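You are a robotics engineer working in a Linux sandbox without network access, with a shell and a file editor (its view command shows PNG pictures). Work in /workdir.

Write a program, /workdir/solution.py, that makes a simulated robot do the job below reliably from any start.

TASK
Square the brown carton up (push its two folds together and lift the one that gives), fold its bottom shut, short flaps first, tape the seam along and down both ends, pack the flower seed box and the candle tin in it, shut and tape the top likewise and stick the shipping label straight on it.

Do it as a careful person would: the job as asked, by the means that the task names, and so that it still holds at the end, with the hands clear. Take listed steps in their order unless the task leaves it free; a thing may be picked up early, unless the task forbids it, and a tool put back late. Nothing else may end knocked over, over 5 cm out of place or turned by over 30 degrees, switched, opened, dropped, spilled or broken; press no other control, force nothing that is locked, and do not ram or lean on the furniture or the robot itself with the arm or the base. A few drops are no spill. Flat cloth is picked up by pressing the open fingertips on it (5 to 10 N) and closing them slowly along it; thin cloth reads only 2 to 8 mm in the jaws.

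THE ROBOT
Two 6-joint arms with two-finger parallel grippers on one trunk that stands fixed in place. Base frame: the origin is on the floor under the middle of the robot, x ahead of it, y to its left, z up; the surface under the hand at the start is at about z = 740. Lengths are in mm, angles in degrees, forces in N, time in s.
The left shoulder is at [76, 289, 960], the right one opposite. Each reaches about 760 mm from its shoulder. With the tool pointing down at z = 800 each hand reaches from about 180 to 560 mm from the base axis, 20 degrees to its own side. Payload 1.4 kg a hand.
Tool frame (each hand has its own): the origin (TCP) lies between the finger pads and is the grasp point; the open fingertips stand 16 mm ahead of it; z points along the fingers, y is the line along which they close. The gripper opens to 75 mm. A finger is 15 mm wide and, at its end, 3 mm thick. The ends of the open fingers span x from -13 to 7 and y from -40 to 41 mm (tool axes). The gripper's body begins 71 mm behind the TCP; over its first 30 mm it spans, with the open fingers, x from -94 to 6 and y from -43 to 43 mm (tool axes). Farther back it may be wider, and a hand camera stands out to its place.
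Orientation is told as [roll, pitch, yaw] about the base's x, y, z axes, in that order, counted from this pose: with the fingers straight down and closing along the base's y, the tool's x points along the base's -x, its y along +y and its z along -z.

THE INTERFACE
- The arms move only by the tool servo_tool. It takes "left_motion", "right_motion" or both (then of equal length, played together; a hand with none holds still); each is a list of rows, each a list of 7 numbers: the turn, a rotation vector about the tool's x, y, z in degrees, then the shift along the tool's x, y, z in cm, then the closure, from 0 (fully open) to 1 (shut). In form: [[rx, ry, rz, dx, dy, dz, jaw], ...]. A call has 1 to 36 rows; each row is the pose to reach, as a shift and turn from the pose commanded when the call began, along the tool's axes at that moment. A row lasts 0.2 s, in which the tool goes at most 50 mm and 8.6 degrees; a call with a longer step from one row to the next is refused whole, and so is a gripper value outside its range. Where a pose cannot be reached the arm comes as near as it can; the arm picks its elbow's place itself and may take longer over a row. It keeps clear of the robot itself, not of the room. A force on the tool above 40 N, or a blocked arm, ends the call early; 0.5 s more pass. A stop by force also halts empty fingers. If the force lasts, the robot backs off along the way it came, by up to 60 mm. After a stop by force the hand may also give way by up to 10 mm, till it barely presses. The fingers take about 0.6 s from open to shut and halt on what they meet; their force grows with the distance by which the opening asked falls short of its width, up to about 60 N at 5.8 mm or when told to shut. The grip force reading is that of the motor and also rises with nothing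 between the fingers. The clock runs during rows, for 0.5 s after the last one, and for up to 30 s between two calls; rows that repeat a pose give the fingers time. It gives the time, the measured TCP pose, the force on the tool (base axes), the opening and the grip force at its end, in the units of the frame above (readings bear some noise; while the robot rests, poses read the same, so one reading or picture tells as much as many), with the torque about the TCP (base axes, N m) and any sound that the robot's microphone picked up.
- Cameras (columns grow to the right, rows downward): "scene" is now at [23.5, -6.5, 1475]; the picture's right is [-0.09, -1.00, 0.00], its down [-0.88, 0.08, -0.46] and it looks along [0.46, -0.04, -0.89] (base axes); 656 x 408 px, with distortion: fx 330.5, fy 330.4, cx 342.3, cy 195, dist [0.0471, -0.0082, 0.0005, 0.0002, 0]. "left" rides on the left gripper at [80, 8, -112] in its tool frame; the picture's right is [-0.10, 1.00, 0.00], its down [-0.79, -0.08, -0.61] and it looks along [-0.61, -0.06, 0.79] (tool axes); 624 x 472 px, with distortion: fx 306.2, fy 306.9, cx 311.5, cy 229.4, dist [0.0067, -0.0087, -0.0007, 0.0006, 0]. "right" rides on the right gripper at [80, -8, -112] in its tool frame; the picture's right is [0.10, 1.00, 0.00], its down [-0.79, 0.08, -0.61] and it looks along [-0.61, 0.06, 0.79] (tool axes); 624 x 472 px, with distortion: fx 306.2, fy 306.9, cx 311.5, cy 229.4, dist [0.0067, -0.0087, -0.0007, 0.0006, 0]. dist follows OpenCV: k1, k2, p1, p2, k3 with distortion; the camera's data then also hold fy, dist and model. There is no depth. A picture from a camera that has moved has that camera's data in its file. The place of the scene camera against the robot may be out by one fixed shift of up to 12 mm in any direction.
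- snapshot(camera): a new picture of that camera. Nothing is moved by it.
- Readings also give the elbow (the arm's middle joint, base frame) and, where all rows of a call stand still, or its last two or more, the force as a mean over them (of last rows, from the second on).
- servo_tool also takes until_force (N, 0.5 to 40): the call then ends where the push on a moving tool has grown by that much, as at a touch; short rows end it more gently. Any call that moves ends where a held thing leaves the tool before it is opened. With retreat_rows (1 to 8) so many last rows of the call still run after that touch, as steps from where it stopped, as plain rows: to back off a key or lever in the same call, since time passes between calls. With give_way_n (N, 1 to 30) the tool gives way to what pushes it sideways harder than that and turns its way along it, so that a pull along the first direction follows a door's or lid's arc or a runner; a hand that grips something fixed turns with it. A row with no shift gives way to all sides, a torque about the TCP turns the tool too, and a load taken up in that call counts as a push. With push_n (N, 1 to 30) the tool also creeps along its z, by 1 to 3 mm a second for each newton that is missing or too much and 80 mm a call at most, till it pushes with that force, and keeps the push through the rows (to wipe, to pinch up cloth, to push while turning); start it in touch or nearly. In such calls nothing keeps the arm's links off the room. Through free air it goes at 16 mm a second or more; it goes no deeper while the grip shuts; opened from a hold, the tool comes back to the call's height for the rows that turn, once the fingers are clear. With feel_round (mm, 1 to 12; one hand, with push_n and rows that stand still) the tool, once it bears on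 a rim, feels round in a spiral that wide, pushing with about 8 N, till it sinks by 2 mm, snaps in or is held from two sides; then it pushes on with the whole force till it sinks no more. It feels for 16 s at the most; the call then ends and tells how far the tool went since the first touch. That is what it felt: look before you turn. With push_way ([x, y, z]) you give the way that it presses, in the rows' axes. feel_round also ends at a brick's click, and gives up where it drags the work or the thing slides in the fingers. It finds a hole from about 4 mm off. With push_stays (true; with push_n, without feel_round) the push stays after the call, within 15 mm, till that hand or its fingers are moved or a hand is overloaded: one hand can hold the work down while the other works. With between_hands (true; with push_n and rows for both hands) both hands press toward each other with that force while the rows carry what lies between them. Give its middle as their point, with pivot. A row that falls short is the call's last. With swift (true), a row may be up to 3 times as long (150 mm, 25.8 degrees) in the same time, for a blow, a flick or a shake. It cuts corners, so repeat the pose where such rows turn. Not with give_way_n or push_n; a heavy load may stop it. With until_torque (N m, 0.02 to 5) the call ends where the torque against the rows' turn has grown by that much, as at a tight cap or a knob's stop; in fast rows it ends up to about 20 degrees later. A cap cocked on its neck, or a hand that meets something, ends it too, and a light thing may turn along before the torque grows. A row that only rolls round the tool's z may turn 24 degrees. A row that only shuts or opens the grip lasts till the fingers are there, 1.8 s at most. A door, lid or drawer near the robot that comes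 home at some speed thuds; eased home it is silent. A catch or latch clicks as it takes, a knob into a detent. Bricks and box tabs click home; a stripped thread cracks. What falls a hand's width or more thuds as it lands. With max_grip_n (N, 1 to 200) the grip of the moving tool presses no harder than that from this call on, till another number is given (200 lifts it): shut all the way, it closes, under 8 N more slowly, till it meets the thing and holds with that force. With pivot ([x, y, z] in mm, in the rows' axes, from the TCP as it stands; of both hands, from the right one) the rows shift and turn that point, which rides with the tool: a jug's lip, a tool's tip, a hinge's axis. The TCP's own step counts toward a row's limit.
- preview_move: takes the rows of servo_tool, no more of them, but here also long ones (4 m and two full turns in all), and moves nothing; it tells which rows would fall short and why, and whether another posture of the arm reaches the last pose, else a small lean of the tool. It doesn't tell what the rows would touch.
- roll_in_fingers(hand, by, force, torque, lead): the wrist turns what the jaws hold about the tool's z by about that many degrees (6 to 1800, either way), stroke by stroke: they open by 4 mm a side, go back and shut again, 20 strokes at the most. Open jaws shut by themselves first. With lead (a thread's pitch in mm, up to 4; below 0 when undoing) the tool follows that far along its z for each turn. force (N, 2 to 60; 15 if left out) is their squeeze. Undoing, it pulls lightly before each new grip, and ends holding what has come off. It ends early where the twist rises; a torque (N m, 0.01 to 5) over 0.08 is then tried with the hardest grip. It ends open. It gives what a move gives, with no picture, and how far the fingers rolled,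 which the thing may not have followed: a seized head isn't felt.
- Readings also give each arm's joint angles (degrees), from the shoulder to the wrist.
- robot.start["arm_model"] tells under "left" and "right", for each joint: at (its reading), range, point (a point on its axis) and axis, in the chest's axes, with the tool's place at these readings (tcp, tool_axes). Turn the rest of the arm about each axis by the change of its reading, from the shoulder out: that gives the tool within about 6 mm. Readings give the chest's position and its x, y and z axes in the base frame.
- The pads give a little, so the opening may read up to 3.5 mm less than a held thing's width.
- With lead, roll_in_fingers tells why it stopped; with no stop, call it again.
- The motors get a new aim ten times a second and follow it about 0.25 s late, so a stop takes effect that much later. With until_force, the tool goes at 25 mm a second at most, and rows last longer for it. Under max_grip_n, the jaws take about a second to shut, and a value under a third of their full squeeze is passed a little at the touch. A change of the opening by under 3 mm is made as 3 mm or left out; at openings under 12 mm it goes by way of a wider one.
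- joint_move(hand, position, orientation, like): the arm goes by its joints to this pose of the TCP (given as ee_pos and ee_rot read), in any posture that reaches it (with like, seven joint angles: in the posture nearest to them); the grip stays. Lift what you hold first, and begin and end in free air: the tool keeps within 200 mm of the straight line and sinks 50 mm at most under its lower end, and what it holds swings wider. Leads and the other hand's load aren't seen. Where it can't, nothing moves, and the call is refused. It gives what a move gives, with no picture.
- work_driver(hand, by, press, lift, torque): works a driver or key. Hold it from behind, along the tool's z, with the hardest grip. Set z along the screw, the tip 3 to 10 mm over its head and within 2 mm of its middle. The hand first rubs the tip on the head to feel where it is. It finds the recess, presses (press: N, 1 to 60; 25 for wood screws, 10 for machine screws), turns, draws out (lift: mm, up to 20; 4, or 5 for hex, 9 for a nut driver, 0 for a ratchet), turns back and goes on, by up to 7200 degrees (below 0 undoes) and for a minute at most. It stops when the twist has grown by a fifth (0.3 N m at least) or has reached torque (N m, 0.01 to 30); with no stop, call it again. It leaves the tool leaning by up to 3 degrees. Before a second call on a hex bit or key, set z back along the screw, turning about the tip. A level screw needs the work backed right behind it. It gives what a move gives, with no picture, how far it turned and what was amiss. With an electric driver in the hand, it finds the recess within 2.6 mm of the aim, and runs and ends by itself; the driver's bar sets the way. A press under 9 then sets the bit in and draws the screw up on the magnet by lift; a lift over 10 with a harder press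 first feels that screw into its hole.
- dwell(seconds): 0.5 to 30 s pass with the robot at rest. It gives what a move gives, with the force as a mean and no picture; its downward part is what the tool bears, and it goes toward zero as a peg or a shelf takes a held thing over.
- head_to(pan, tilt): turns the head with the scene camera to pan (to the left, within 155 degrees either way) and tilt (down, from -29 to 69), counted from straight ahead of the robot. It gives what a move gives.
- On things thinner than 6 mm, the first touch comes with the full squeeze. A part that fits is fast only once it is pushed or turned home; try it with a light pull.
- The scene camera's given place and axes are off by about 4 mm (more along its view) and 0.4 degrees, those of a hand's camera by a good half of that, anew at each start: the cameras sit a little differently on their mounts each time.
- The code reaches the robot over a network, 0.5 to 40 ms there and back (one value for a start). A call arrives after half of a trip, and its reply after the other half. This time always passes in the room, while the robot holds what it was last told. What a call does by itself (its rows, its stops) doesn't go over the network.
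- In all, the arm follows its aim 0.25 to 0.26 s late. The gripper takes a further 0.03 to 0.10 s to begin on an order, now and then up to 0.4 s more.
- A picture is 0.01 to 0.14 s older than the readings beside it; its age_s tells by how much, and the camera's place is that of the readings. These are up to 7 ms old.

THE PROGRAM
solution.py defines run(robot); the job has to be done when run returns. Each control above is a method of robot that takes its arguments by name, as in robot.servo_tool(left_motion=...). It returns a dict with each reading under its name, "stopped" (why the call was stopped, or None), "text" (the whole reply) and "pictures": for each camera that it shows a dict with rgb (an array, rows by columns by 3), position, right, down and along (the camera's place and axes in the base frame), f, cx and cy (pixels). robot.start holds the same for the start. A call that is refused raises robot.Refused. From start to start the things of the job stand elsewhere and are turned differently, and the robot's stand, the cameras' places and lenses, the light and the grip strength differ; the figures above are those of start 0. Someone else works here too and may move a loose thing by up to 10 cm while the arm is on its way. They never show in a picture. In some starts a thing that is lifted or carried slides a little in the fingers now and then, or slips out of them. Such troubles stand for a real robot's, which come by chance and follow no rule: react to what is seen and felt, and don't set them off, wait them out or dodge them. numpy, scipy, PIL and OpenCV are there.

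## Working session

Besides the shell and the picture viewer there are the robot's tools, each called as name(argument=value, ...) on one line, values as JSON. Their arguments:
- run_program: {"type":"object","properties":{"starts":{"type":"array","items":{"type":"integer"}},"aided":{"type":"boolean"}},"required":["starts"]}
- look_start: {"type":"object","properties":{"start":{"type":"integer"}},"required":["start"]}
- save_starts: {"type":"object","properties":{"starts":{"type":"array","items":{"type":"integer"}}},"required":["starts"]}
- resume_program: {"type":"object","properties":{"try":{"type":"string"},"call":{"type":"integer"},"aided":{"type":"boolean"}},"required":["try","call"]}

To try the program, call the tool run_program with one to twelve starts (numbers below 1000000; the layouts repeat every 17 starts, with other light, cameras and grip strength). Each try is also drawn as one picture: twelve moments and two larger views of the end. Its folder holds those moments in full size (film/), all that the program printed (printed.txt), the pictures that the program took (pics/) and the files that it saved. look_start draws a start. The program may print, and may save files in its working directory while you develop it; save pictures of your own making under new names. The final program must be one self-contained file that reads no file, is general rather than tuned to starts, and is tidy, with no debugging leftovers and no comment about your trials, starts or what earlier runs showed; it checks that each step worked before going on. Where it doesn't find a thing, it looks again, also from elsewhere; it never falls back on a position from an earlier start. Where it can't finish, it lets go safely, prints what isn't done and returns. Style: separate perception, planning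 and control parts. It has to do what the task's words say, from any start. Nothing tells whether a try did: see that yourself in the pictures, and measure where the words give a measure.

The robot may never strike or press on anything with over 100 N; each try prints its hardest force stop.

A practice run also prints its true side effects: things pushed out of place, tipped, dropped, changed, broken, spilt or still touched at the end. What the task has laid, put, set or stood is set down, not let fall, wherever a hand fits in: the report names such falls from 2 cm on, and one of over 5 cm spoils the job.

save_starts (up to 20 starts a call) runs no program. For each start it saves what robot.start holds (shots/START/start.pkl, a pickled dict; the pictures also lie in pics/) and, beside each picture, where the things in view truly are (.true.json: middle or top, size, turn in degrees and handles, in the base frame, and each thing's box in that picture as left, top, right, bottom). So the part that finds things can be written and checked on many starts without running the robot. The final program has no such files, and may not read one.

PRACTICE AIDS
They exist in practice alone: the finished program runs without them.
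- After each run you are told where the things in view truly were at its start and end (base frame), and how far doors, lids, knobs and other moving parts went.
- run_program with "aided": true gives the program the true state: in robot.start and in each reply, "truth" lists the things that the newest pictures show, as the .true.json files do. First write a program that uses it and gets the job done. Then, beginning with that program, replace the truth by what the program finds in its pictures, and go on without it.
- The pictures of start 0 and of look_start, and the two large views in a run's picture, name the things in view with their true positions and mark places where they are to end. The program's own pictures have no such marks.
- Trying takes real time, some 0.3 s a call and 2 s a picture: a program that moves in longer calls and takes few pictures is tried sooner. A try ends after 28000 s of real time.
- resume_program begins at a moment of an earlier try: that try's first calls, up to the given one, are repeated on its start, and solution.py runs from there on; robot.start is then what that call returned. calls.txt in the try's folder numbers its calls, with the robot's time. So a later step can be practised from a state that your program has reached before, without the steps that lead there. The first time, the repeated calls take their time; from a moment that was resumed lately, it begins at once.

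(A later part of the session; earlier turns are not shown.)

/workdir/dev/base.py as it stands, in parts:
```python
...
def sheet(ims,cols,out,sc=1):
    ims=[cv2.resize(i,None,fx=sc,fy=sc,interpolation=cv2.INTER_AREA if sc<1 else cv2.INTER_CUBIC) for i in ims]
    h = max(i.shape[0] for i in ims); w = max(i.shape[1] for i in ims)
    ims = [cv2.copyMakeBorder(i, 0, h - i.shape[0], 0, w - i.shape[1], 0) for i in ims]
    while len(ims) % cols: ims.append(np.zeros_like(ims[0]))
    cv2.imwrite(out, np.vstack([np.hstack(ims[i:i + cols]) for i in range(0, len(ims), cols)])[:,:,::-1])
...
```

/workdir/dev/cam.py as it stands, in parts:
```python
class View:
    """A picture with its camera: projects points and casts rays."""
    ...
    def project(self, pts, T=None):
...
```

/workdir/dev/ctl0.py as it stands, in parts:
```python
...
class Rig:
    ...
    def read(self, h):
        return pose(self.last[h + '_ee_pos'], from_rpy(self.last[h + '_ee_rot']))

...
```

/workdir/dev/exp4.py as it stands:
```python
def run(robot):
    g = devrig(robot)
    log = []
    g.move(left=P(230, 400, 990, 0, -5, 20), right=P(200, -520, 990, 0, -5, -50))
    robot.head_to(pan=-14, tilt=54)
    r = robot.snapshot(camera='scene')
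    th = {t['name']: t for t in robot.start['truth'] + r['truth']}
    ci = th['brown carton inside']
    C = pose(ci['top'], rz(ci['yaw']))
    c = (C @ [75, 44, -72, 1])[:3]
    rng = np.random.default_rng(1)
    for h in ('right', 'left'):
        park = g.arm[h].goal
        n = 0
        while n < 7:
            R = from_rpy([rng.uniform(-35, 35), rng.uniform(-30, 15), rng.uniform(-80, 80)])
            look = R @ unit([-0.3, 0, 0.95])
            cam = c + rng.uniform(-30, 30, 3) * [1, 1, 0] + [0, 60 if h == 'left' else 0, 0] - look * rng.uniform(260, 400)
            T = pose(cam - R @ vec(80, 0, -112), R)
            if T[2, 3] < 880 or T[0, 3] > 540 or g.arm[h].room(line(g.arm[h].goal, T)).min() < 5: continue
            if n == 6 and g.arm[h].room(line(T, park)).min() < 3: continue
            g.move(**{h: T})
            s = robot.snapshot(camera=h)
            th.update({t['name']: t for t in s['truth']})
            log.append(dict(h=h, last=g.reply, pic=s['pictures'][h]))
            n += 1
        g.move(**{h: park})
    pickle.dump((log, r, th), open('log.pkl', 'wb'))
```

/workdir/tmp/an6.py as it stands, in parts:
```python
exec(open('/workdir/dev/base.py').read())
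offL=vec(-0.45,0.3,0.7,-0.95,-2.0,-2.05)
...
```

run_program(starts=[0,1,3,5,6,9,10,14,15], aided=true)

```text
start 0: the program ran to its end; ended at 44 s after 33 calls; force stops 0; side effects: none; picture: runs/007_start0/film.png
truly, at the start (base frame, mm): brown carton middle [381.0, -168.0, 742.0], turned -89.0 degrees; flower seed box middle [248.0, -14.0, 760.0], turned 103.0 degrees; brown carton inside top [337.0, -169.0, 818.0], turned -89.0 degrees; candle tin middle [320.0, 88.0, 761.0], turned -126.0 degrees; shipping label middle [522.0, 143.0, 815.0], turned -114.0 degrees; brown carton left bottom flap middle [296.0, -135.0, 748.0], turned to 0.0 degrees (shut 90.0, open 0.0); brown carton front bottom flap middle [292.0, -170.0, 742.0], turned to 0.0 degrees (shut 90.0, open 0.0); brown carton left wall middle [381.0, -133.0, 748.0], turned to 2.0 degrees (shut 90.0, open 0.0); label feeder middle [546.0, 132.0, 777.0], turned -114.0 degrees; brown carton back bottom flap middle [295.0, -320.0, 751.0], turned to 0.0 degrees (shut 90.0, open 0.0); brown carton left top flap middle [466.0, -132.0, 748.0], turned to 0.0 degrees (shut 90.0, open 0.0); brown carton back wall middle [384.0, -318.0, 751.0], turned to 178.0 degrees (shut 90.0, open 0.0); brown carton front top flap middle [470.0, -167.0, 742.0], turned to 0.0 degrees (shut 90.0, open 0.0); brown carton back top flap middle [473.0, -317.0, 751.0], turned to 0.0 degrees (shut 90.0, open 0.0); spare tape roll middle [335.0, 405.0, 764.0], turned -90.0 degrees; spare printer roll middle [555.0, 375.0, 780.0], turned -90.0 degrees
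truly, at the end (base frame, mm): brown carton middle [381.0, -168.0, 742.0], turned -89.0 degrees; flower seed box middle [248.0, -14.0, 760.0], turned 103.0 degrees; brown carton inside top [337.0, -169.0, 818.0], turned -89.0 degrees; candle tin middle [320.0, 88.0, 761.0], turned -126.0 degrees; shipping label middle [522.0, 143.0, 815.0], turned -114.0 degrees; spare tape roll middle [335.0, 405.0, 764.0], turned -90.0 degrees; green tape gun middle [359.0, -524.0, 769.0], turned 16.0 degrees; brown carton right bottom flap middle [300.0, -355.0, 744.0], turned to -0.0 degrees (shut 90.0, open 0.0); brown carton back bottom flap middle [295.0, -320.0, 751.0], turned to 0.0 degrees (shut 90.0, open 0.0); brown carton right wall middle [385.0, -353.0, 744.0], turned to 2.0 degrees (shut 90.0, open 0.0); spare tape roll middle [415.0, -705.0, 764.0], turned -90.0 degrees; brown carton back wall middle [384.0, -318.0, 751.0], turned to 178.0 degrees (shut 90.0, open 0.0); spare printer roll middle [555.0, 375.0, 780.0], turned -90.0 degrees; brown carton back top flap middle [473.0, -317.0, 751.0], turned to 0.0 degrees (shut 90.0, open 0.0); brown carton front bottom flap middle [292.0, -170.0, 742.0], turned to 0.0 degrees (shut 90.0, open 0.0)
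truly, parts that move: brown carton left bottom flap turns from 90 (shut) to 0 (open) degrees: 0 at the start, 0 to 0 on the way, 0 at the end; brown carton front bottom flap turns from 90 (shut) to 0 (open) degrees: 0 at the start, 0 to 0 on the way, 0 at the end; brown carton left wall turns from 90 (shut) to 0 (open) degrees: 2 at the start, 2 to 2 on the way, 2 at the end; brown carton back bottom flap turns from 90 (shut) to 0 (open) degrees: 0 at the start, 0 to 0 on the way, 0 at the end; brown carton left top flap turns from 90 (shut) to 0 (open) degrees: 0 at the start, 0 to 0 on the way, 0 at the end; brown carton back wall turns from 90 (shut) to 0 (open) degrees: 178 at the start, 178 to 178 on the way, 178 at the end; brown carton front top flap turns from 90 (shut) to 0 (open) degrees: 0 at the start, 0 to 0 on the way, 0 at the end; brown carton back top flap turns from 90 (shut) to 0 (open) degrees: 0 at the start, 0 to 0 on the way, 0 at the end

start 1: the program ran to its end; ended at 41 s after 33 calls; force stops 0; side effects: none; picture: runs/007_start1/film.png
truly, at the start (base frame, mm): brown carton middle [474.0, -265.0, 742.0], turned -75.0 degrees; flower seed box middle [502.0, -58.0, 760.0], turned -146.0 degrees; brown carton inside top [431.0, -277.0, 818.0], turned -75.0 degrees; candle tin middle [560.0, 66.0, 761.0], turned 85.0 degrees; shipping label middle [673.0, 47.0, 815.0], turned -116.0 degrees; brown carton left bottom flap middle [383.0, -254.0, 748.0], turned to 0.0 degrees (shut 90.0, open 0.0); brown carton front bottom flap middle [389.0, -289.0, 742.0], turned to 0.0 degrees (shut 90.0, open 0.0); brown carton left wall middle [465.0, -231.0, 748.0], turned to 2.0 degrees (shut 90.0, open 0.0); brown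 carton back bottom flap middle [428.0, -433.0, 751.0], turned to 0.0 degrees (shut 90.0, open 0.0); spare tape roll middle [485.0, 255.0, 764.0], turned -90.0 degrees; brown carton left top flap middle [547.0, -209.0, 748.0], turned to 0.0 degrees (shut 90.0, open 0.0); brown carton back wall middle [514.0, -410.0, 751.0], turned to 178.0 degrees (shut 90.0, open 0.0); brown carton front top flap middle [560.0, -242.0, 742.0], turned to 0.0 degrees (shut 90.0, open 0.0); brown carton back top flap middle [600.0, -386.0, 751.0], turned to 0.0 degrees (shut 90.0, open 0.0)
truly, at the end (base frame, mm): brown carton middle [474.0, -265.0, 742.0], turned -75.0 degrees; flower seed box middle [502.0, -58.0, 760.0], turned -146.0 degrees; brown carton inside top [431.0, -277.0, 818.0], turned -75.0 degrees; candle tin middle [560.0, 66.0, 761.0], turned 85.0 degrees; shipping label middle [673.0, 47.0, 815.0], turned -116.0 degrees; brown carton back bottom flap middle [428.0, -433.0, 751.0], turned to 0.0 degrees (shut 90.0, open 0.0); brown carton right bottom flap middle [441.0, -466.0, 744.0], turned to -0.0 degrees (shut 90.0, open 0.0); spare tape roll middle [485.0, 255.0, 764.0], turned -90.0 degrees; brown carton front bottom flap middle [389.0, -289.0, 742.0], turned to 0.0 degrees (shut 90.0, open 0.0); brown carton left bottom flap middle [383.0, -254.0, 748.0], turned to 0.0 degrees (shut 90.0, open 0.0); green tape gun middle [519.0, -593.0, 769.0], turned 9.0 degrees; brown carton back wall middle [514.0, -410.0, 751.0], turned to 178.0 degrees (shut 90.0, open 0.0)
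truly, parts that move: brown carton left bottom flap turns from 90 (shut) to 0 (open) degrees: 0 at the start, 0 to 0 on the way, 0 at the end; brown carton front bottom flap turns from 90 (shut) to 0 (open) degrees: 0 at the start, 0 to 0 on the way, 0 at the end; brown carton left wall turns from 90 (shut) to 0 (open) degrees: 2 at the start, 2 to 2 on the way, 2 at the end; brown carton back bottom flap turns from 90 (shut) to 0 (open) degrees: 0 at the start, 0 to 0 on the way, 0 at the end; brown carton left top flap turns from 90 (shut) to 0 (open) degrees: 0 at the start, 0 to 0 on the way, 0 at the end; brown carton back wall turns from 90 (shut) to 0 (open) degrees: 178 at the start, 178 to 178 on the way, 178 at the end; brown carton front top flap turns from 90 (shut) to 0 (open) degrees: 0 at the start, 0 to 0 on the way, 0 at the end; brown carton back top flap turns from 90 (shut) to 0 (open) degrees: 0 at the start, 0 to 0 on the way, 0 at the end

start 3: the program ran to its end; ended at 40 s after 33 calls; force stops 0; side effects: none; picture: runs/007_start3/film.png
truly, at the start (base frame, mm): brown carton middle [471.0, -235.0, 742.0], turned -85.0 degrees; flower seed box middle [350.0, -44.0, 760.0], turned -15.0 degrees; brown carton inside top [427.0, -239.0, 818.0], turned -85.0 degrees; candle tin middle [468.0, 21.0, 761.0], turned -20.0 degrees; shipping label middle [577.0, -19.0, 815.0], turned -89.0 degrees; brown carton left bottom flap middle [383.0, -208.0, 748.0], turned to 0.0 degrees (shut 90.0, open 0.0); brown carton front bottom flap middle [383.0, -243.0, 742.0], turned to 0.0 degrees (shut 90.0, open 0.0); spare tape roll middle [385.0, 305.0, 764.0], turned -90.0 degrees; brown carton left wall middle [468.0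, -200.0, 748.0], turned to 2.0 degrees (shut 90.0, open 0.0); brown carton back bottom flap middle [396.0, -392.0, 751.0], turned to 0.0 degrees (shut 90.0, open 0.0); brown carton back wall middle [485.0, -384.0, 751.0], turned to 178.0 degrees (shut 90.0, open 0.0); brown carton left top flap middle [553.0, -192.0, 748.0], turned to 0.0 degrees (shut 90.0, open 0.0); brown carton front top flap middle [560.0, -227.0, 742.0], turned to 0.0 degrees (shut 90.0, open 0.0); brown carton back top flap middle [573.0, -376.0, 751.0], turned to 0.0 degrees (shut 90.0, open 0.0); spare printer roll middle [605.0, 275.0, 780.0], turned -90.0 degrees; label feeder middle [603.0, -19.0, 777.0], turned -89.0 degrees
truly, at the end (base frame, mm): brown carton middle [471.0, -235.0, 742.0], turned -85.0 degrees; flower seed box middle [350.0, -44.0, 760.0], turned -15.0 degrees; brown carton inside top [427.0, -239.0, 818.0], turned -85.0 degrees; candle tin middle [468.0, 21.0, 761.0], turned -20.0 degrees; shipping label middle [577.0, -19.0, 815.0], turned -89.0 degrees; spare tape roll middle [385.0, 305.0, 764.0], turned -90.0 degrees; brown carton right bottom flap middle [403.0, -427.0, 744.0], turned to -0.0 degrees (shut 90.0, open 0.0); brown carton back bottom flap middle [396.0, -392.0, 751.0], turned to 0.0 degrees (shut 90.0, open 0.0); brown carton back wall middle [485.0, -384.0, 751.0], turned to 178.0 degrees (shut 90.0, open 0.0); green tape gun middle [496.0, -627.0, 769.0], turned 3.0 degrees; brown carton front bottom flap middle [383.0, -243.0, 742.0], turned to 0.0 degrees (shut 90.0, open 0.0); brown carton left bottom flap middle [383.0, -208.0, 748.0], turned to 0.0 degrees (shut 90.0, open 0.0); spare tape roll middle [465.0, -805.0, 764.0], turned -90.0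 degrees
truly, parts that move: brown carton left bottom flap turns from 90 (shut) to 0 (open) degrees: 0 at the start, 0 to 0 on the way, 0 at the end; brown carton front bottom flap turns from 90 (shut) to 0 (open) degrees: 0 at the start, 0 to 0 on the way, 0 at the end; brown carton left wall turns from 90 (shut) to 0 (open) degrees: 2 at the start, 2 to 2 on the way, 2 at the end; brown carton back bottom flap turns from 90 (shut) to 0 (open) degrees: 0 at the start, 0 to 0 on the way, 0 at the end; brown carton back wall turns from 90 (shut) to 0 (open) degrees: 178 at the start, 178 to 178 on the way, 178 at the end; brown carton left top flap turns from 90 (shut) to 0 (open) degrees: 0 at the start, 0 to 0 on the way, 0 at the end; brown carton front top flap turns from 90 (shut) to 0 (open) degrees: 0 at the start, 0 to 0 on the way, 0 at the end; brown carton back top flap turns from 90 (shut) to 0 (open) degrees: 0 at the start, 0 to 0 on the way, 0 at the end

start 5: the program ran to its end; ended at 40 s after 33 calls; force stops 0; side effects: none; picture: runs/007_start5/film.png
truly, at the start (base frame, mm): brown carton middle [475.0, -182.0, 742.0], turned -65.0 degrees; flower seed box middle [421.0, 6.0, 760.0], turned 166.0 degrees; brown carton inside top [435.0, -201.0, 818.0], turned -65.0 degrees; candle tin middle [580.0, 129.0, 761.0], turned 157.0 degrees; shipping label middle [657.0, -62.0, 815.0], turned -60.0 degrees; brown carton left bottom flap middle [383.0, -186.0, 748.0], turned to 0.0 degrees (shut 90.0, open 0.0); brown carton front bottom flap middle [395.0, -220.0, 742.0], turned to 0.0 degrees (shut 90.0, open 0.0); brown carton left wall middle [460.0, -150.0, 748.0], turned to 2.0 degrees (shut 90.0, open 0.0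); brown carton back bottom flap middle [459.0, -355.0, 751.0], turned to 0.0 degrees (shut 90.0, open 0.0); brown carton back wall middle [539.0, -317.0, 751.0], turned to 178.0 degrees (shut 90.0, open 0.0); brown carton left top flap middle [537.0, -114.0, 748.0], turned to 0.0 degrees (shut 90.0, open 0.0); brown carton front top flap middle [555.0, -144.0, 742.0], turned to 0.0 degrees (shut 90.0, open 0.0); spare tape roll middle [485.0, 255.0, 764.0], turned -90.0 degrees; brown carton back top flap middle [620.0, -279.0, 751.0], turned to 0.0 degrees (shut 90.0, open 0.0)
truly, at the end (base frame, mm): brown carton middle [475.0, -182.0, 742.0], turned -65.0 degrees; flower seed box middle [421.0, 6.0, 760.0], turned 166.0 degrees; brown carton inside top [435.0, -201.0, 818.0], turned -65.0 degrees; candle tin middle [580.0, 129.0, 761.0], turned 157.0 degrees; shipping label middle [657.0, -62.0, 815.0], turned -60.0 degrees; spare tape roll middle [485.0, 255.0, 764.0], turned -90.0 degrees; brown carton back bottom flap middle [459.0, -355.0, 751.0], turned to 0.0 degrees (shut 90.0, open 0.0); brown carton right bottom flap middle [478.0, -385.0, 744.0], turned to -0.0 degrees (shut 90.0, open 0.0); brown carton front bottom flap middle [395.0, -220.0, 742.0], turned to 0.0 degrees (shut 90.0, open 0.0)
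truly, parts that move: brown carton left bottom flap turns from 90 (shut) to 0 (open) degrees: 0 at the start, 0 to 0 on the way, 0 at the end; brown carton front bottom flap turns from 90 (shut) to 0 (open) degrees: 0 at the start, 0 to 0 on the way, 0 at the end; brown carton left wall turns from 90 (shut) to 0 (open) degrees: 2 at the start, 2 to 2 on the way, 2 at the end; brown carton back bottom flap turns from 90 (shut) to 0 (open) degrees: 0 at the start, 0 to 0 on the way, 0 at the end; brown carton back wall turns from 90 (shut) to 0 (open) degrees: 178 at the start, 178 to 178 on the way, 178 at the end; brown carton left top flap turns from 90 (shut) to 0 (open) degrees: 0 at the start, 0 to 0 on the way, 0 at the end; brown carton front top flap turns from 90 (shut) to 0 (open) degrees: 0 at the start, 0 to 0 on the way, 0 at the end; brown carton back top flap turns from 90 (shut) to 0 (open) degrees: 0 at the start, 0 to 0 on the way, 0 at the end

start 6: the program ran to its end; ended at 44 s after 33 calls; force stops 0; side effects: none; picture: runs/007_start6/film.png
truly, at the start (base frame, mm): flower seed box middle [256.0, -60.0, 760.0], turned -85.0 degrees; brown carton inside top [365.0, -178.0, 818.0], turned -107.0 degrees; candle tin middle [313.0, 134.0, 761.0], turned 113.0 degrees; shipping label middle [433.0, 127.0, 815.0], turned -54.0 degrees; brown carton left bottom flap middle [337.0, -133.0, 748.0], turned to 0.0 degrees (shut 90.0, open 0.0); brown carton front bottom flap middle [322.0, -165.0, 742.0], turned to 0.0 degrees (shut 90.0, open 0.0); brown carton back bottom flap middle [278.0, -308.0, 751.0], turned to 0.0 degrees (shut 90.0, open 0.0); brown carton left wall middle [418.0, -158.0, 748.0], turned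 to 2.0 degrees (shut 90.0, open 0.0); spare tape roll middle [385.0, 305.0, 764.0], turned -90.0 degrees; brown carton back wall middle [363.0, -335.0, 751.0], turned to 178.0 degrees (shut 90.0, open 0.0); brown carton left top flap middle [499.0, -183.0, 748.0], turned to 0.0 degrees (shut 90.0, open 0.0); brown carton front top flap middle [492.0, -218.0, 742.0], turned to 0.0 degrees (shut 90.0, open 0.0); brown carton back top flap middle [448.0, -361.0, 751.0], turned to 0.0 degrees (shut 90.0, open 0.0); label feeder middle [454.0, 143.0, 777.0], turned -54.0 degrees; spare printer roll middle [605.0, 275.0, 780.0], turned -90.0 degrees
truly, at the end (base frame, mm): brown carton middle [407.0, -192.0, 742.0], turned -107.0 degrees; flower seed box middle [256.0, -60.0, 760.0], turned -85.0 degrees; brown carton inside top [365.0, -178.0, 818.0], turned -107.0 degrees; candle tin middle [313.0, 134.0, 761.0], turned 113.0 degrees; shipping label middle [433.0, 127.0, 815.0], turned -54.0 degrees; spare tape roll middle [385.0, 305.0, 764.0], turned -90.0 degrees; brown carton right bottom flap middle [271.0, -343.0, 744.0], turned to -0.0 degrees (shut 90.0, open 0.0); brown carton right wall middle [352.0, -369.0, 744.0], turned to 2.0 degrees (shut 90.0, open 0.0); brown carton back bottom flap middle [278.0, -308.0, 751.0], turned to 0.0 degrees (shut 90.0, open 0.0); brown carton back wall middle [363.0, -335.0, 751.0], turned to 178.0 degrees (shut 90.0, open 0.0); brown carton right top flap middle [433.0, -394.0, 744.0], turned to -0.0 degrees (shut 90.0, open 0.0); brown carton back top flap middle [448.0, -361.0, 751.0], turned to 0.0 degrees (shut 90.0, open 0.0); green tape gun middle [506.0, -524.0, 769.0], turned 10.0 degrees; label feeder middle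 [454.0, 143.0, 777.0], turned -54.0 degrees; spare tape roll middle [465.0, -805.0, 764.0], turned -90.0 degrees
truly, parts that move: brown carton left bottom flap turns from 90 (shut) to 0 (open) degrees: 0 at the start, 0 to 0 on the way, 0 at the end; brown carton front bottom flap turns from 90 (shut) to 0 (open) degrees: 0 at the start, 0 to 0 on the way, 0 at the end; brown carton back bottom flap turns from 90 (shut) to 0 (open) degrees: 0 at the start, 0 to 0 on the way, 0 at the end; brown carton left wall turns from 90 (shut) to 0 (open) degrees: 2 at the start, 2 to 2 on the way, 2 at the end; brown carton back wall turns from 90 (shut) to 0 (open) degrees: 178 at the start, 178 to 178 on the way, 178 at the end; brown carton left top flap turns from 90 (shut) to 0 (open) degrees: 0 at the start, 0 to 0 on the way, 0 at the end; brown carton front top flap turns from 90 (shut) to 0 (open) degrees: 0 at the start, 0 to 0 on the way, 0 at the end; brown carton back top flap turns from 90 (shut) to 0 (open) degrees: 0 at the start, 0 to 0 on the way, 0 at the end

start 9: the program ran to its end; ended at 42 s after 33 calls; force stops 0; side effects: none; picture: runs/007_start9/film.png
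truly, at the start (base frame, mm): flower seed box middle [461.0, -54.0, 760.0], turned 169.0 degrees; brown carton inside top [438.0, -253.0, 818.0], turned -89.0 degrees; candle tin middle [391.0, 61.0, 761.0], turned -118.0 degrees; shipping label middle [595.0, 63.0, 815.0], turned -113.0 degrees; brown carton left bottom flap middle [397.0, -219.0, 748.0], turned to 0.0 degrees (shut 90.0, open 0.0); brown carton front bottom flap middle [394.0, -254.0, 742.0], turned to 0.0 degrees (shut 90.0, open 0.0); brown carton back bottom flap middle [396.0, -404.0, 751.0], turned to 0.0 degrees (shut 90.0, open 0.0); brown carton left wall middle [482.0, -217.0, 748.0], turned to 2.0 degrees (shut 90.0, open 0.0); brown carton back wall middle [484.0, -402.0, 751.0], turned to 178.0 degrees (shut 90.0, open 0.0); brown carton left top flap middle [567.0, -216.0, 748.0], turned to 0.0 degrees (shut 90.0, open 0.0); brown carton front top flap middle [571.0, -251.0, 742.0], turned to 0.0 degrees (shut 90.0, open 0.0); spare tape roll middle [485.0, 255.0, 764.0], turned -90.0 degrees; brown carton back top flap middle [573.0, -401.0, 751.0], turned to 0.0 degrees (shut 90.0, open 0.0); label feeder middle [619.0, 53.0, 777.0], turned -113.0 degrees
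truly, at the end (base frame, mm): brown carton middle [482.0, -253.0, 742.0], turned -89.0 degrees; flower seed box middle [461.0, -54.0, 760.0], turned 169.0 degrees; brown carton inside top [438.0, -253.0, 818.0], turned -89.0 degrees; candle tin middle [391.0, 61.0, 761.0], turned -118.0 degrees; shipping label middle [595.0, 63.0, 815.0], turned -113.0 degrees; brown carton right bottom flap middle [400.0, -439.0, 744.0], turned to -0.0 degrees (shut 90.0, open 0.0); brown carton back bottom flap middle [396.0, -404.0, 751.0], turned to 0.0 degrees (shut 90.0, open 0.0); spare tape roll middle [485.0, 255.0, 764.0], turned -90.0 degrees; brown carton back wall middle [484.0, -402.0, 751.0], turned to 178.0 degrees (shut 90.0, open 0.0); brown carton front bottom flap middle [394.0, -254.0, 742.0], turned to 0.0 degrees (shut 90.0, open 0.0); brown carton left bottom flap middle [397.0, -219.0, 748.0], turned to 0.0 degrees (shut 90.0, open 0.0); green tape gun middle [550.0, -579.0, 769.0], turned 6.0 degrees
truly, parts that move: brown carton left bottom flap turns from 90 (shut) to 0 (open) degrees: 0 at the start, 0 to 0 on the way, 0 at the end; brown carton front bottom flap turns from 90 (shut) to 0 (open) degrees: 0 at the start, 0 to 0 on the way, 0 at the end; brown carton back bottom flap turns from 90 (shut) to 0 (open) degrees: 0 at the start, 0 to 0 on the way, 0 at the end; brown carton left wall turns from 90 (shut) to 0 (open) degrees: 2 at the start, 2 to 2 on the way, 2 at the end; brown carton back wall turns from 90 (shut) to 0 (open) degrees: 178 at the start, 178 to 178 on the way, 178 at the end; brown carton left top flap turns from 90 (shut) to 0 (open) degrees: 0 at the start, 0 to 0 on the way, 0 at the end; brown carton front top flap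 turns from 90 (shut) to 0 (open) degrees: 0 at the start, 0 to 0 on the way, 0 at the end; brown carton back top flap turns from 90 (shut) to 0 (open) degrees: 0 at the start, 0 to 0 on the way, 0 at the end

start 10: the program ran to its end; ended at 44 s after 33 calls; force stops 0; side effects: none; picture: runs/007_start10/film.png
truly, at the start (base frame, mm): brown carton middle [335.0, -187.0, 742.0], turned -99.0 degrees; flower seed box middle [255.0, 47.0, 760.0], turned 131.0 degrees; brown carton inside top [291.0, -179.0, 818.0], turned -99.0 degrees; candle tin middle [417.0, 144.0, 761.0], turned 163.0 degrees; shipping label middle [525.0, 116.0, 815.0], turned -76.0 degrees; brown carton left wall middle [341.0, -152.0, 748.0], turned to 2.0 degrees (shut 90.0, open 0.0); brown carton left bottom flap middle [257.0, -138.0, 748.0], turned to 0.0 degrees (shut 90.0, open 0.0); brown carton front bottom flap middle [248.0, -172.0, 742.0], turned to 0.0 degrees (shut 90.0, open 0.0); brown carton left top flap middle [425.0, -165.0, 748.0], turned to 0.0 degrees (shut 90.0, open 0.0); brown carton front top flap middle [423.0, -201.0, 742.0], turned to 0.0 degrees (shut 90.0, open 0.0); brown carton back wall middle [312.0, -334.0, 751.0], turned to 178.0 degrees (shut 90.0, open 0.0); brown carton back bottom flap middle [224.0, -320.0, 751.0], turned to 0.0 degrees (shut 90.0, open 0.0); brown carton back top flap middle [399.0, -349.0, 751.0], turned to 0.0 degrees (shut 90.0, open 0.0); label feeder middle [550.0, 122.0, 777.0], turned -76.0 degrees; spare tape roll middle [335.0, 355.0, 764.0], turned -90.0 degrees; spare printer roll middle [555.0, 325.0, 780.0], turned -90.0 degrees
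truly, at the end (base frame, mm): brown carton middle [335.0, -187.0, 742.0], turned -99.0 degrees; flower seed box middle [255.0, 47.0, 760.0], turned 131.0 degrees; brown carton inside top [291.0, -179.0, 818.0], turned -99.0 degrees; candle tin middle [417.0, 144.0, 761.0], turned 163.0 degrees; shipping label middle [525.0, 116.0, 815.0], turned -76.0 degrees; spare tape roll middle [335.0, 355.0, 764.0], turned -90.0 degrees; brown carton right bottom flap middle [222.0, -356.0, 744.0], turned to -0.0 degrees (shut 90.0, open 0.0); brown carton right wall middle [306.0, -369.0, 744.0], turned to 2.0 degrees (shut 90.0, open 0.0); brown carton back bottom flap middle [224.0, -320.0, 751.0], turned to 0.0 degrees (shut 90.0, open 0.0); brown carton back wall middle [312.0, -334.0, 751.0], turned to 178.0 degrees (shut 90.0, open 0.0); brown carton right top flap middle [390.0, -383.0, 744.0], turned to -0.0 degrees (shut 90.0, open 0.0); green tape gun middle [450.0, -557.0, 769.0], turned 13.0 degrees; brown carton back top flap middle [399.0, -349.0, 751.0], turned to 0.0 degrees (shut 90.0, open 0.0); spare tape roll middle [415.0, -755.0, 764.0], turned -90.0 degrees; spare printer roll middle [555.0, 325.0, 780.0], turned -90.0 degrees; brown carton front bottom flap middle [248.0, -172.0, 742.0], turned to 0.0 degrees (shut 90.0, open 0.0)
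truly, parts that move: brown carton left wall turns from 90 (shut) to 0 (open) degrees: 2 at the start, 2 to 2 on the way, 2 at the end; brown carton left bottom flap turns from 90 (shut) to 0 (open) degrees: 0 at the start, 0 to 0 on the way, 0 at the end; brown carton front bottom flap turns from 90 (shut) to 0 (open) degrees: 0 at the start, 0 to 0 on the way, 0 at the end; brown carton left top flap turns from 90 (shut) to 0 (open) degrees: 0 at the start, 0 to 0 on the way, 0 at the end; brown carton front top flap turns from 90 (shut) to 0 (open) degrees: 0 at the start, 0 to 0 on the way, 0 at the end; brown carton back wall turns from 90 (shut) to 0 (open) degrees: 178 at the start, 178 to 178 on the way, 178 at the end; brown carton back bottom flap turns from 90 (shut) to 0 (open) degrees: 0 at the start, 0 to 0 on the way, 0 at the end; brown carton back top flap turns from 90 (shut) to 0 (open) degrees: 0 at the start, 0 to 0 on the way, 0 at the end

start 14: the program ran to its end; ended at 42 s after 33 calls; force stops 0; side effects: none; picture: runs/007_start14/film.png
truly, at the start (base frame, mm): flower seed box middle [502.0, 65.0, 760.0], turned -51.0 degrees; brown carton inside top [506.0, -318.0, 818.0], turned -115.0 degrees; candle tin middle [425.0, -84.0, 761.0], turned -43.0 degrees; shipping label middle [657.0, 19.0, 815.0], turned -95.0 degrees; brown carton back bottom flap middle [404.0, -436.0, 751.0], turned to 0.0 degrees (shut 90.0, open 0.0); brown carton front bottom flap middle [466.0, -300.0, 742.0], turned to 0.0 degrees (shut 90.0, open 0.0); brown carton left bottom flap middle [484.0, -270.0, 748.0], turned to 0.0 degrees (shut 90.0, open 0.0); brown carton right bottom flap middle [393.0, -470.0, 744.0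], turned to -0.0 degrees (shut 90.0, open 0.0); brown carton back wall middle [484.0, -473.0, 751.0], turned to 178.0 degrees (shut 90.0, open 0.0); brown carton left wall middle [561.0, -305.0, 748.0], turned to 2.0 degrees (shut 90.0, open 0.0); spare tape roll middle [485.0, 255.0, 764.0], turned -90.0 degrees; brown carton back top flap middle [565.0, -510.0, 751.0], turned to 0.0 degrees (shut 90.0, open 0.0); brown carton front top flap middle [628.0, -374.0, 742.0], turned to 0.0 degrees (shut 90.0, open 0.0); brown carton left top flap middle [639.0, -340.0, 748.0], turned to 0.0 degrees (shut 90.0, open 0.0); label feeder middle [683.0, 17.0, 777.0], turned -95.0 degrees
truly, at the end (base frame, mm): brown carton middle [547.0, -337.0, 742.0], turned -115.0 degrees; flower seed box middle [502.0, 65.0, 760.0], turned -51.0 degrees; brown carton inside top [506.0, -318.0, 818.0], turned -115.0 degrees; candle tin middle [425.0, -84.0, 761.0], turned -43.0 degrees; shipping label middle [657.0, 19.0, 815.0], turned -95.0 degrees; brown carton right bottom flap middle [393.0, -470.0, 744.0], turned to -0.0 degrees (shut 90.0, open 0.0); brown carton back bottom flap middle [404.0, -436.0, 751.0], turned to 0.0 degrees (shut 90.0, open 0.0); spare tape roll middle [485.0, 255.0, 764.0], turned -90.0 degrees; brown carton back wall middle [484.0, -473.0, 751.0], turned to 178.0 degrees (shut 90.0, open 0.0); brown carton front bottom flap middle [466.0, -300.0, 742.0], turned to 0.0 degrees (shut 90.0, open 0.0); brown carton back top flap middle [565.0, -510.0, 751.0], turned to 0.0 degrees (shut 90.0, open 0.0)
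truly, parts that move: brown carton back bottom flap turns from 90 (shut) to 0 (open) degrees: 0 at the start, 0 to 0 on the way, 0 at the end; brown carton front bottom flap turns from 90 (shut) to 0 (open) degrees: 0 at the start, 0 to 0 on the way, 0 at the end; brown carton left bottom flap turns from 90 (shut) to 0 (open) degrees: 0 at the start, 0 to 0 on the way, 0 at the end; brown carton right bottom flap turns from 90 (shut) to 0 (open) degrees: -0 at the start, -0 to -0 on the way, -0 at the end; brown carton back wall turns from 90 (shut) to 0 (open) degrees: 178 at the start, 178 to 178 on the way, 178 at the end; brown carton left wall turns from 90 (shut) to 0 (open) degrees: 2 at the start, 2 to 2 on the way, 2 at the end; brown carton back top flap turns from 90 (shut) to 0 (open) degrees: 0 at the start, 0 to 0 on the way, 0 at the end; brown carton front top flap turns from 90 (shut) to 0 (open) degrees: 0 at the start, 0 to 0 on the way, 0 at the end

start 15: the program ran to its end; ended at 45 s after 33 calls; force stops 0; side effects: none; picture: runs/007_start15/film.png
truly, at the start (base frame, mm): brown carton middle [369.0, -47.0, 742.0], turned -66.0 degrees; flower seed box middle [374.0, 279.0, 760.0], turned -20.0 degrees; brown carton inside top [329.0, -65.0, 818.0], turned -66.0 degrees; candle tin middle [447.0, 159.0, 761.0], turned -176.0 degrees; shipping label middle [537.0, 191.0, 815.0], turned -100.0 degrees; brown carton left bottom flap middle [277.0, -50.0, 748.0], turned to 0.0 degrees (shut 90.0, open 0.0); brown carton front bottom flap middle [288.0, -84.0, 742.0], turned to 0.0 degrees (shut 90.0, open 0.0); brown carton left wall middle [355.0, -15.0, 748.0], turned to 2.0 degrees (shut 90.0, open 0.0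); brown carton left top flap middle [432.0, 20.0, 748.0], turned to 0.0 degrees (shut 90.0, open 0.0); brown carton back bottom flap middle [350.0, -220.0, 751.0], turned to 0.0 degrees (shut 90.0, open 0.0); brown carton front top flap middle [450.0, -10.0, 742.0], turned to 0.0 degrees (shut 90.0, open 0.0); brown carton back wall middle [431.0, -183.0, 751.0], turned to 178.0 degrees (shut 90.0, open 0.0); brown carton back top flap middle [512.0, -147.0, 751.0], turned to 0.0 degrees (shut 90.0, open 0.0); spare tape roll middle [385.0, 405.0, 764.0], turned -90.0 degrees; label feeder middle [563.0, 186.0, 777.0], turned -100.0 degrees; spare printer roll middle [605.0, 375.0, 780.0], turned -90.0 degrees
truly, at the end (base frame, mm): brown carton middle [369.0, -47.0, 742.0], turned -66.0 degrees; flower seed box middle [374.0, 279.0, 760.0], turned -20.0 degrees; brown carton inside top [329.0, -65.0, 818.0], turned -66.0 degrees; candle tin middle [447.0, 159.0, 761.0], turned -176.0 degrees; shipping label middle [537.0, 191.0, 815.0], turned -100.0 degrees; spare tape roll middle [385.0, 405.0, 764.0], turned -90.0 degrees; green tape gun middle [460.0, -531.0, 769.0], turned -11.0 degrees; spare tape roll middle [465.0, -705.0, 764.0], turned -90.0 degrees; brown carton right bottom flap middle [368.0, -250.0, 744.0], turned to -0.0 degrees (shut 90.0, open 0.0); brown carton back bottom flap middle [350.0, -220.0, 751.0], turned to 0.0 degrees (shut 90.0, open 0.0); spare printer roll middle [605.0, 375.0, 780.0], turned -90.0 degrees
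truly, parts that move: brown carton left bottom flap turns from 90 (shut) to 0 (open) degrees: 0 at the start, 0 to 0 on the way, 0 at the end; brown carton front bottom flap turns from 90 (shut) to 0 (open) degrees: 0 at the start, 0 to 0 on the way, 0 at the end; brown carton left wall turns from 90 (shut) to 0 (open) degrees: 2 at the start, 2 to 2 on the way, 2 at the end; brown carton left top flap turns from 90 (shut) to 0 (open) degrees: 0 at the start, 0 to 0 on the way, 0 at the end; brown carton back bottom flap turns from 90 (shut) to 0 (open) degrees: 0 at the start, 0 to 0 on the way, 0 at the end; brown carton front top flap turns from 90 (shut) to 0 (open) degrees: 0 at the start, 0 to 0 on the way, 0 at the end; brown carton back wall turns from 90 (shut) to 0 (open) degrees: 178 at the start, 178 to 178 on the way, 178 at the end; brown carton back top flap turns from 90 (shut) to 0 (open) degrees: 0 at the start, 0 to 0 on the way, 0 at the end
```

```bash
cd /workdir
cat >> dev/base.py <<'E'
def topdown(v,z=745,x=(100,900),y=(-850,500),k=2.0,grid=True):
    Y,X=np.meshgrid(np.arange(y[1],y[0],-k),np.arange(x[1],x[0],-k))
    p=v.project(np.stack([X,Y,0*X+z],-1)).astype(np.float32)
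    im=cv2.remap(v.rgb,p[...,0],p[...,1],cv2.INTER_CUBIC)
    if grid:
        for a in range(int(np.ceil(x[0]/100))*100,int(x[1]),100):
            for b in range(int(np.ceil(y[0]/100))*100,int(y[1]),100): cv2.circle(im,(int((y[1]-b)/k),int((x[1]-a)/k)),1,(255,0,0) if b==0 or a==400 else (255,255,255),-1)
    return im
E
python3 - <<'E'
exec(open('/workdir/dev/base.py').read())
ims=[]
for s in (0,1,3,5,6,9,10,14,15):
    log,r,th=pickle.load(open(f'/workdir/runs/007_start{s}/log.pkl','rb'))
    im=topdown(View(r['pictures']['scene']),k=2.6); cv2.putText(im,str(s),(5,20),0,.7,(255,255,0),2); ims.append(im)
    print(s,[ (n,th[n]['centre'],th[n]['yaw']) for n in ('green tape gun','leaflet') if n in th])
sheet(ims,3,'/workdir/tmp/a.png')
E
```

```text
0 [('green tape gun', [359.0, -524.0, 769.0], 16.0), ('leaflet', [757.0, -117.0, 873.0], -94.0)]
1 [('green tape gun', [519.0, -593.0, 769.0], 9.0), ('leaflet', [856.0, -334.0, 873.0], -77.0)]
3 [('green tape gun', [496.0, -627.0, 769.0], 3.0), ('leaflet', [795.0, -167.0, 873.0], -86.0)]
5 [('green tape gun', [596.0, -655.0, 769.0], 2.0), ('leaflet', [892.0, -385.0, 873.0], -83.0)]
6 [('green tape gun', [506.0, -524.0, 769.0], 10.0), ('leaflet', [711.0, -185.0, 873.0], -95.0)]
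9 [('green tape gun', [550.0, -579.0, 769.0], 6.0), ('leaflet', [887.0, -235.0, 873.0], -86.0)]
10 [('green tape gun', [450.0, -557.0, 769.0], 13.0)]
14 [('green tape gun', [601.0, -635.0, 769.0], 1.0), ('leaflet', [851.0, -316.0, 873.0], -101.0)]
15 [('green tape gun', [460.0, -531.0, 769.0], -11.0), ('leaflet', [709.0, -204.0, 873.0], -88.0)]
```

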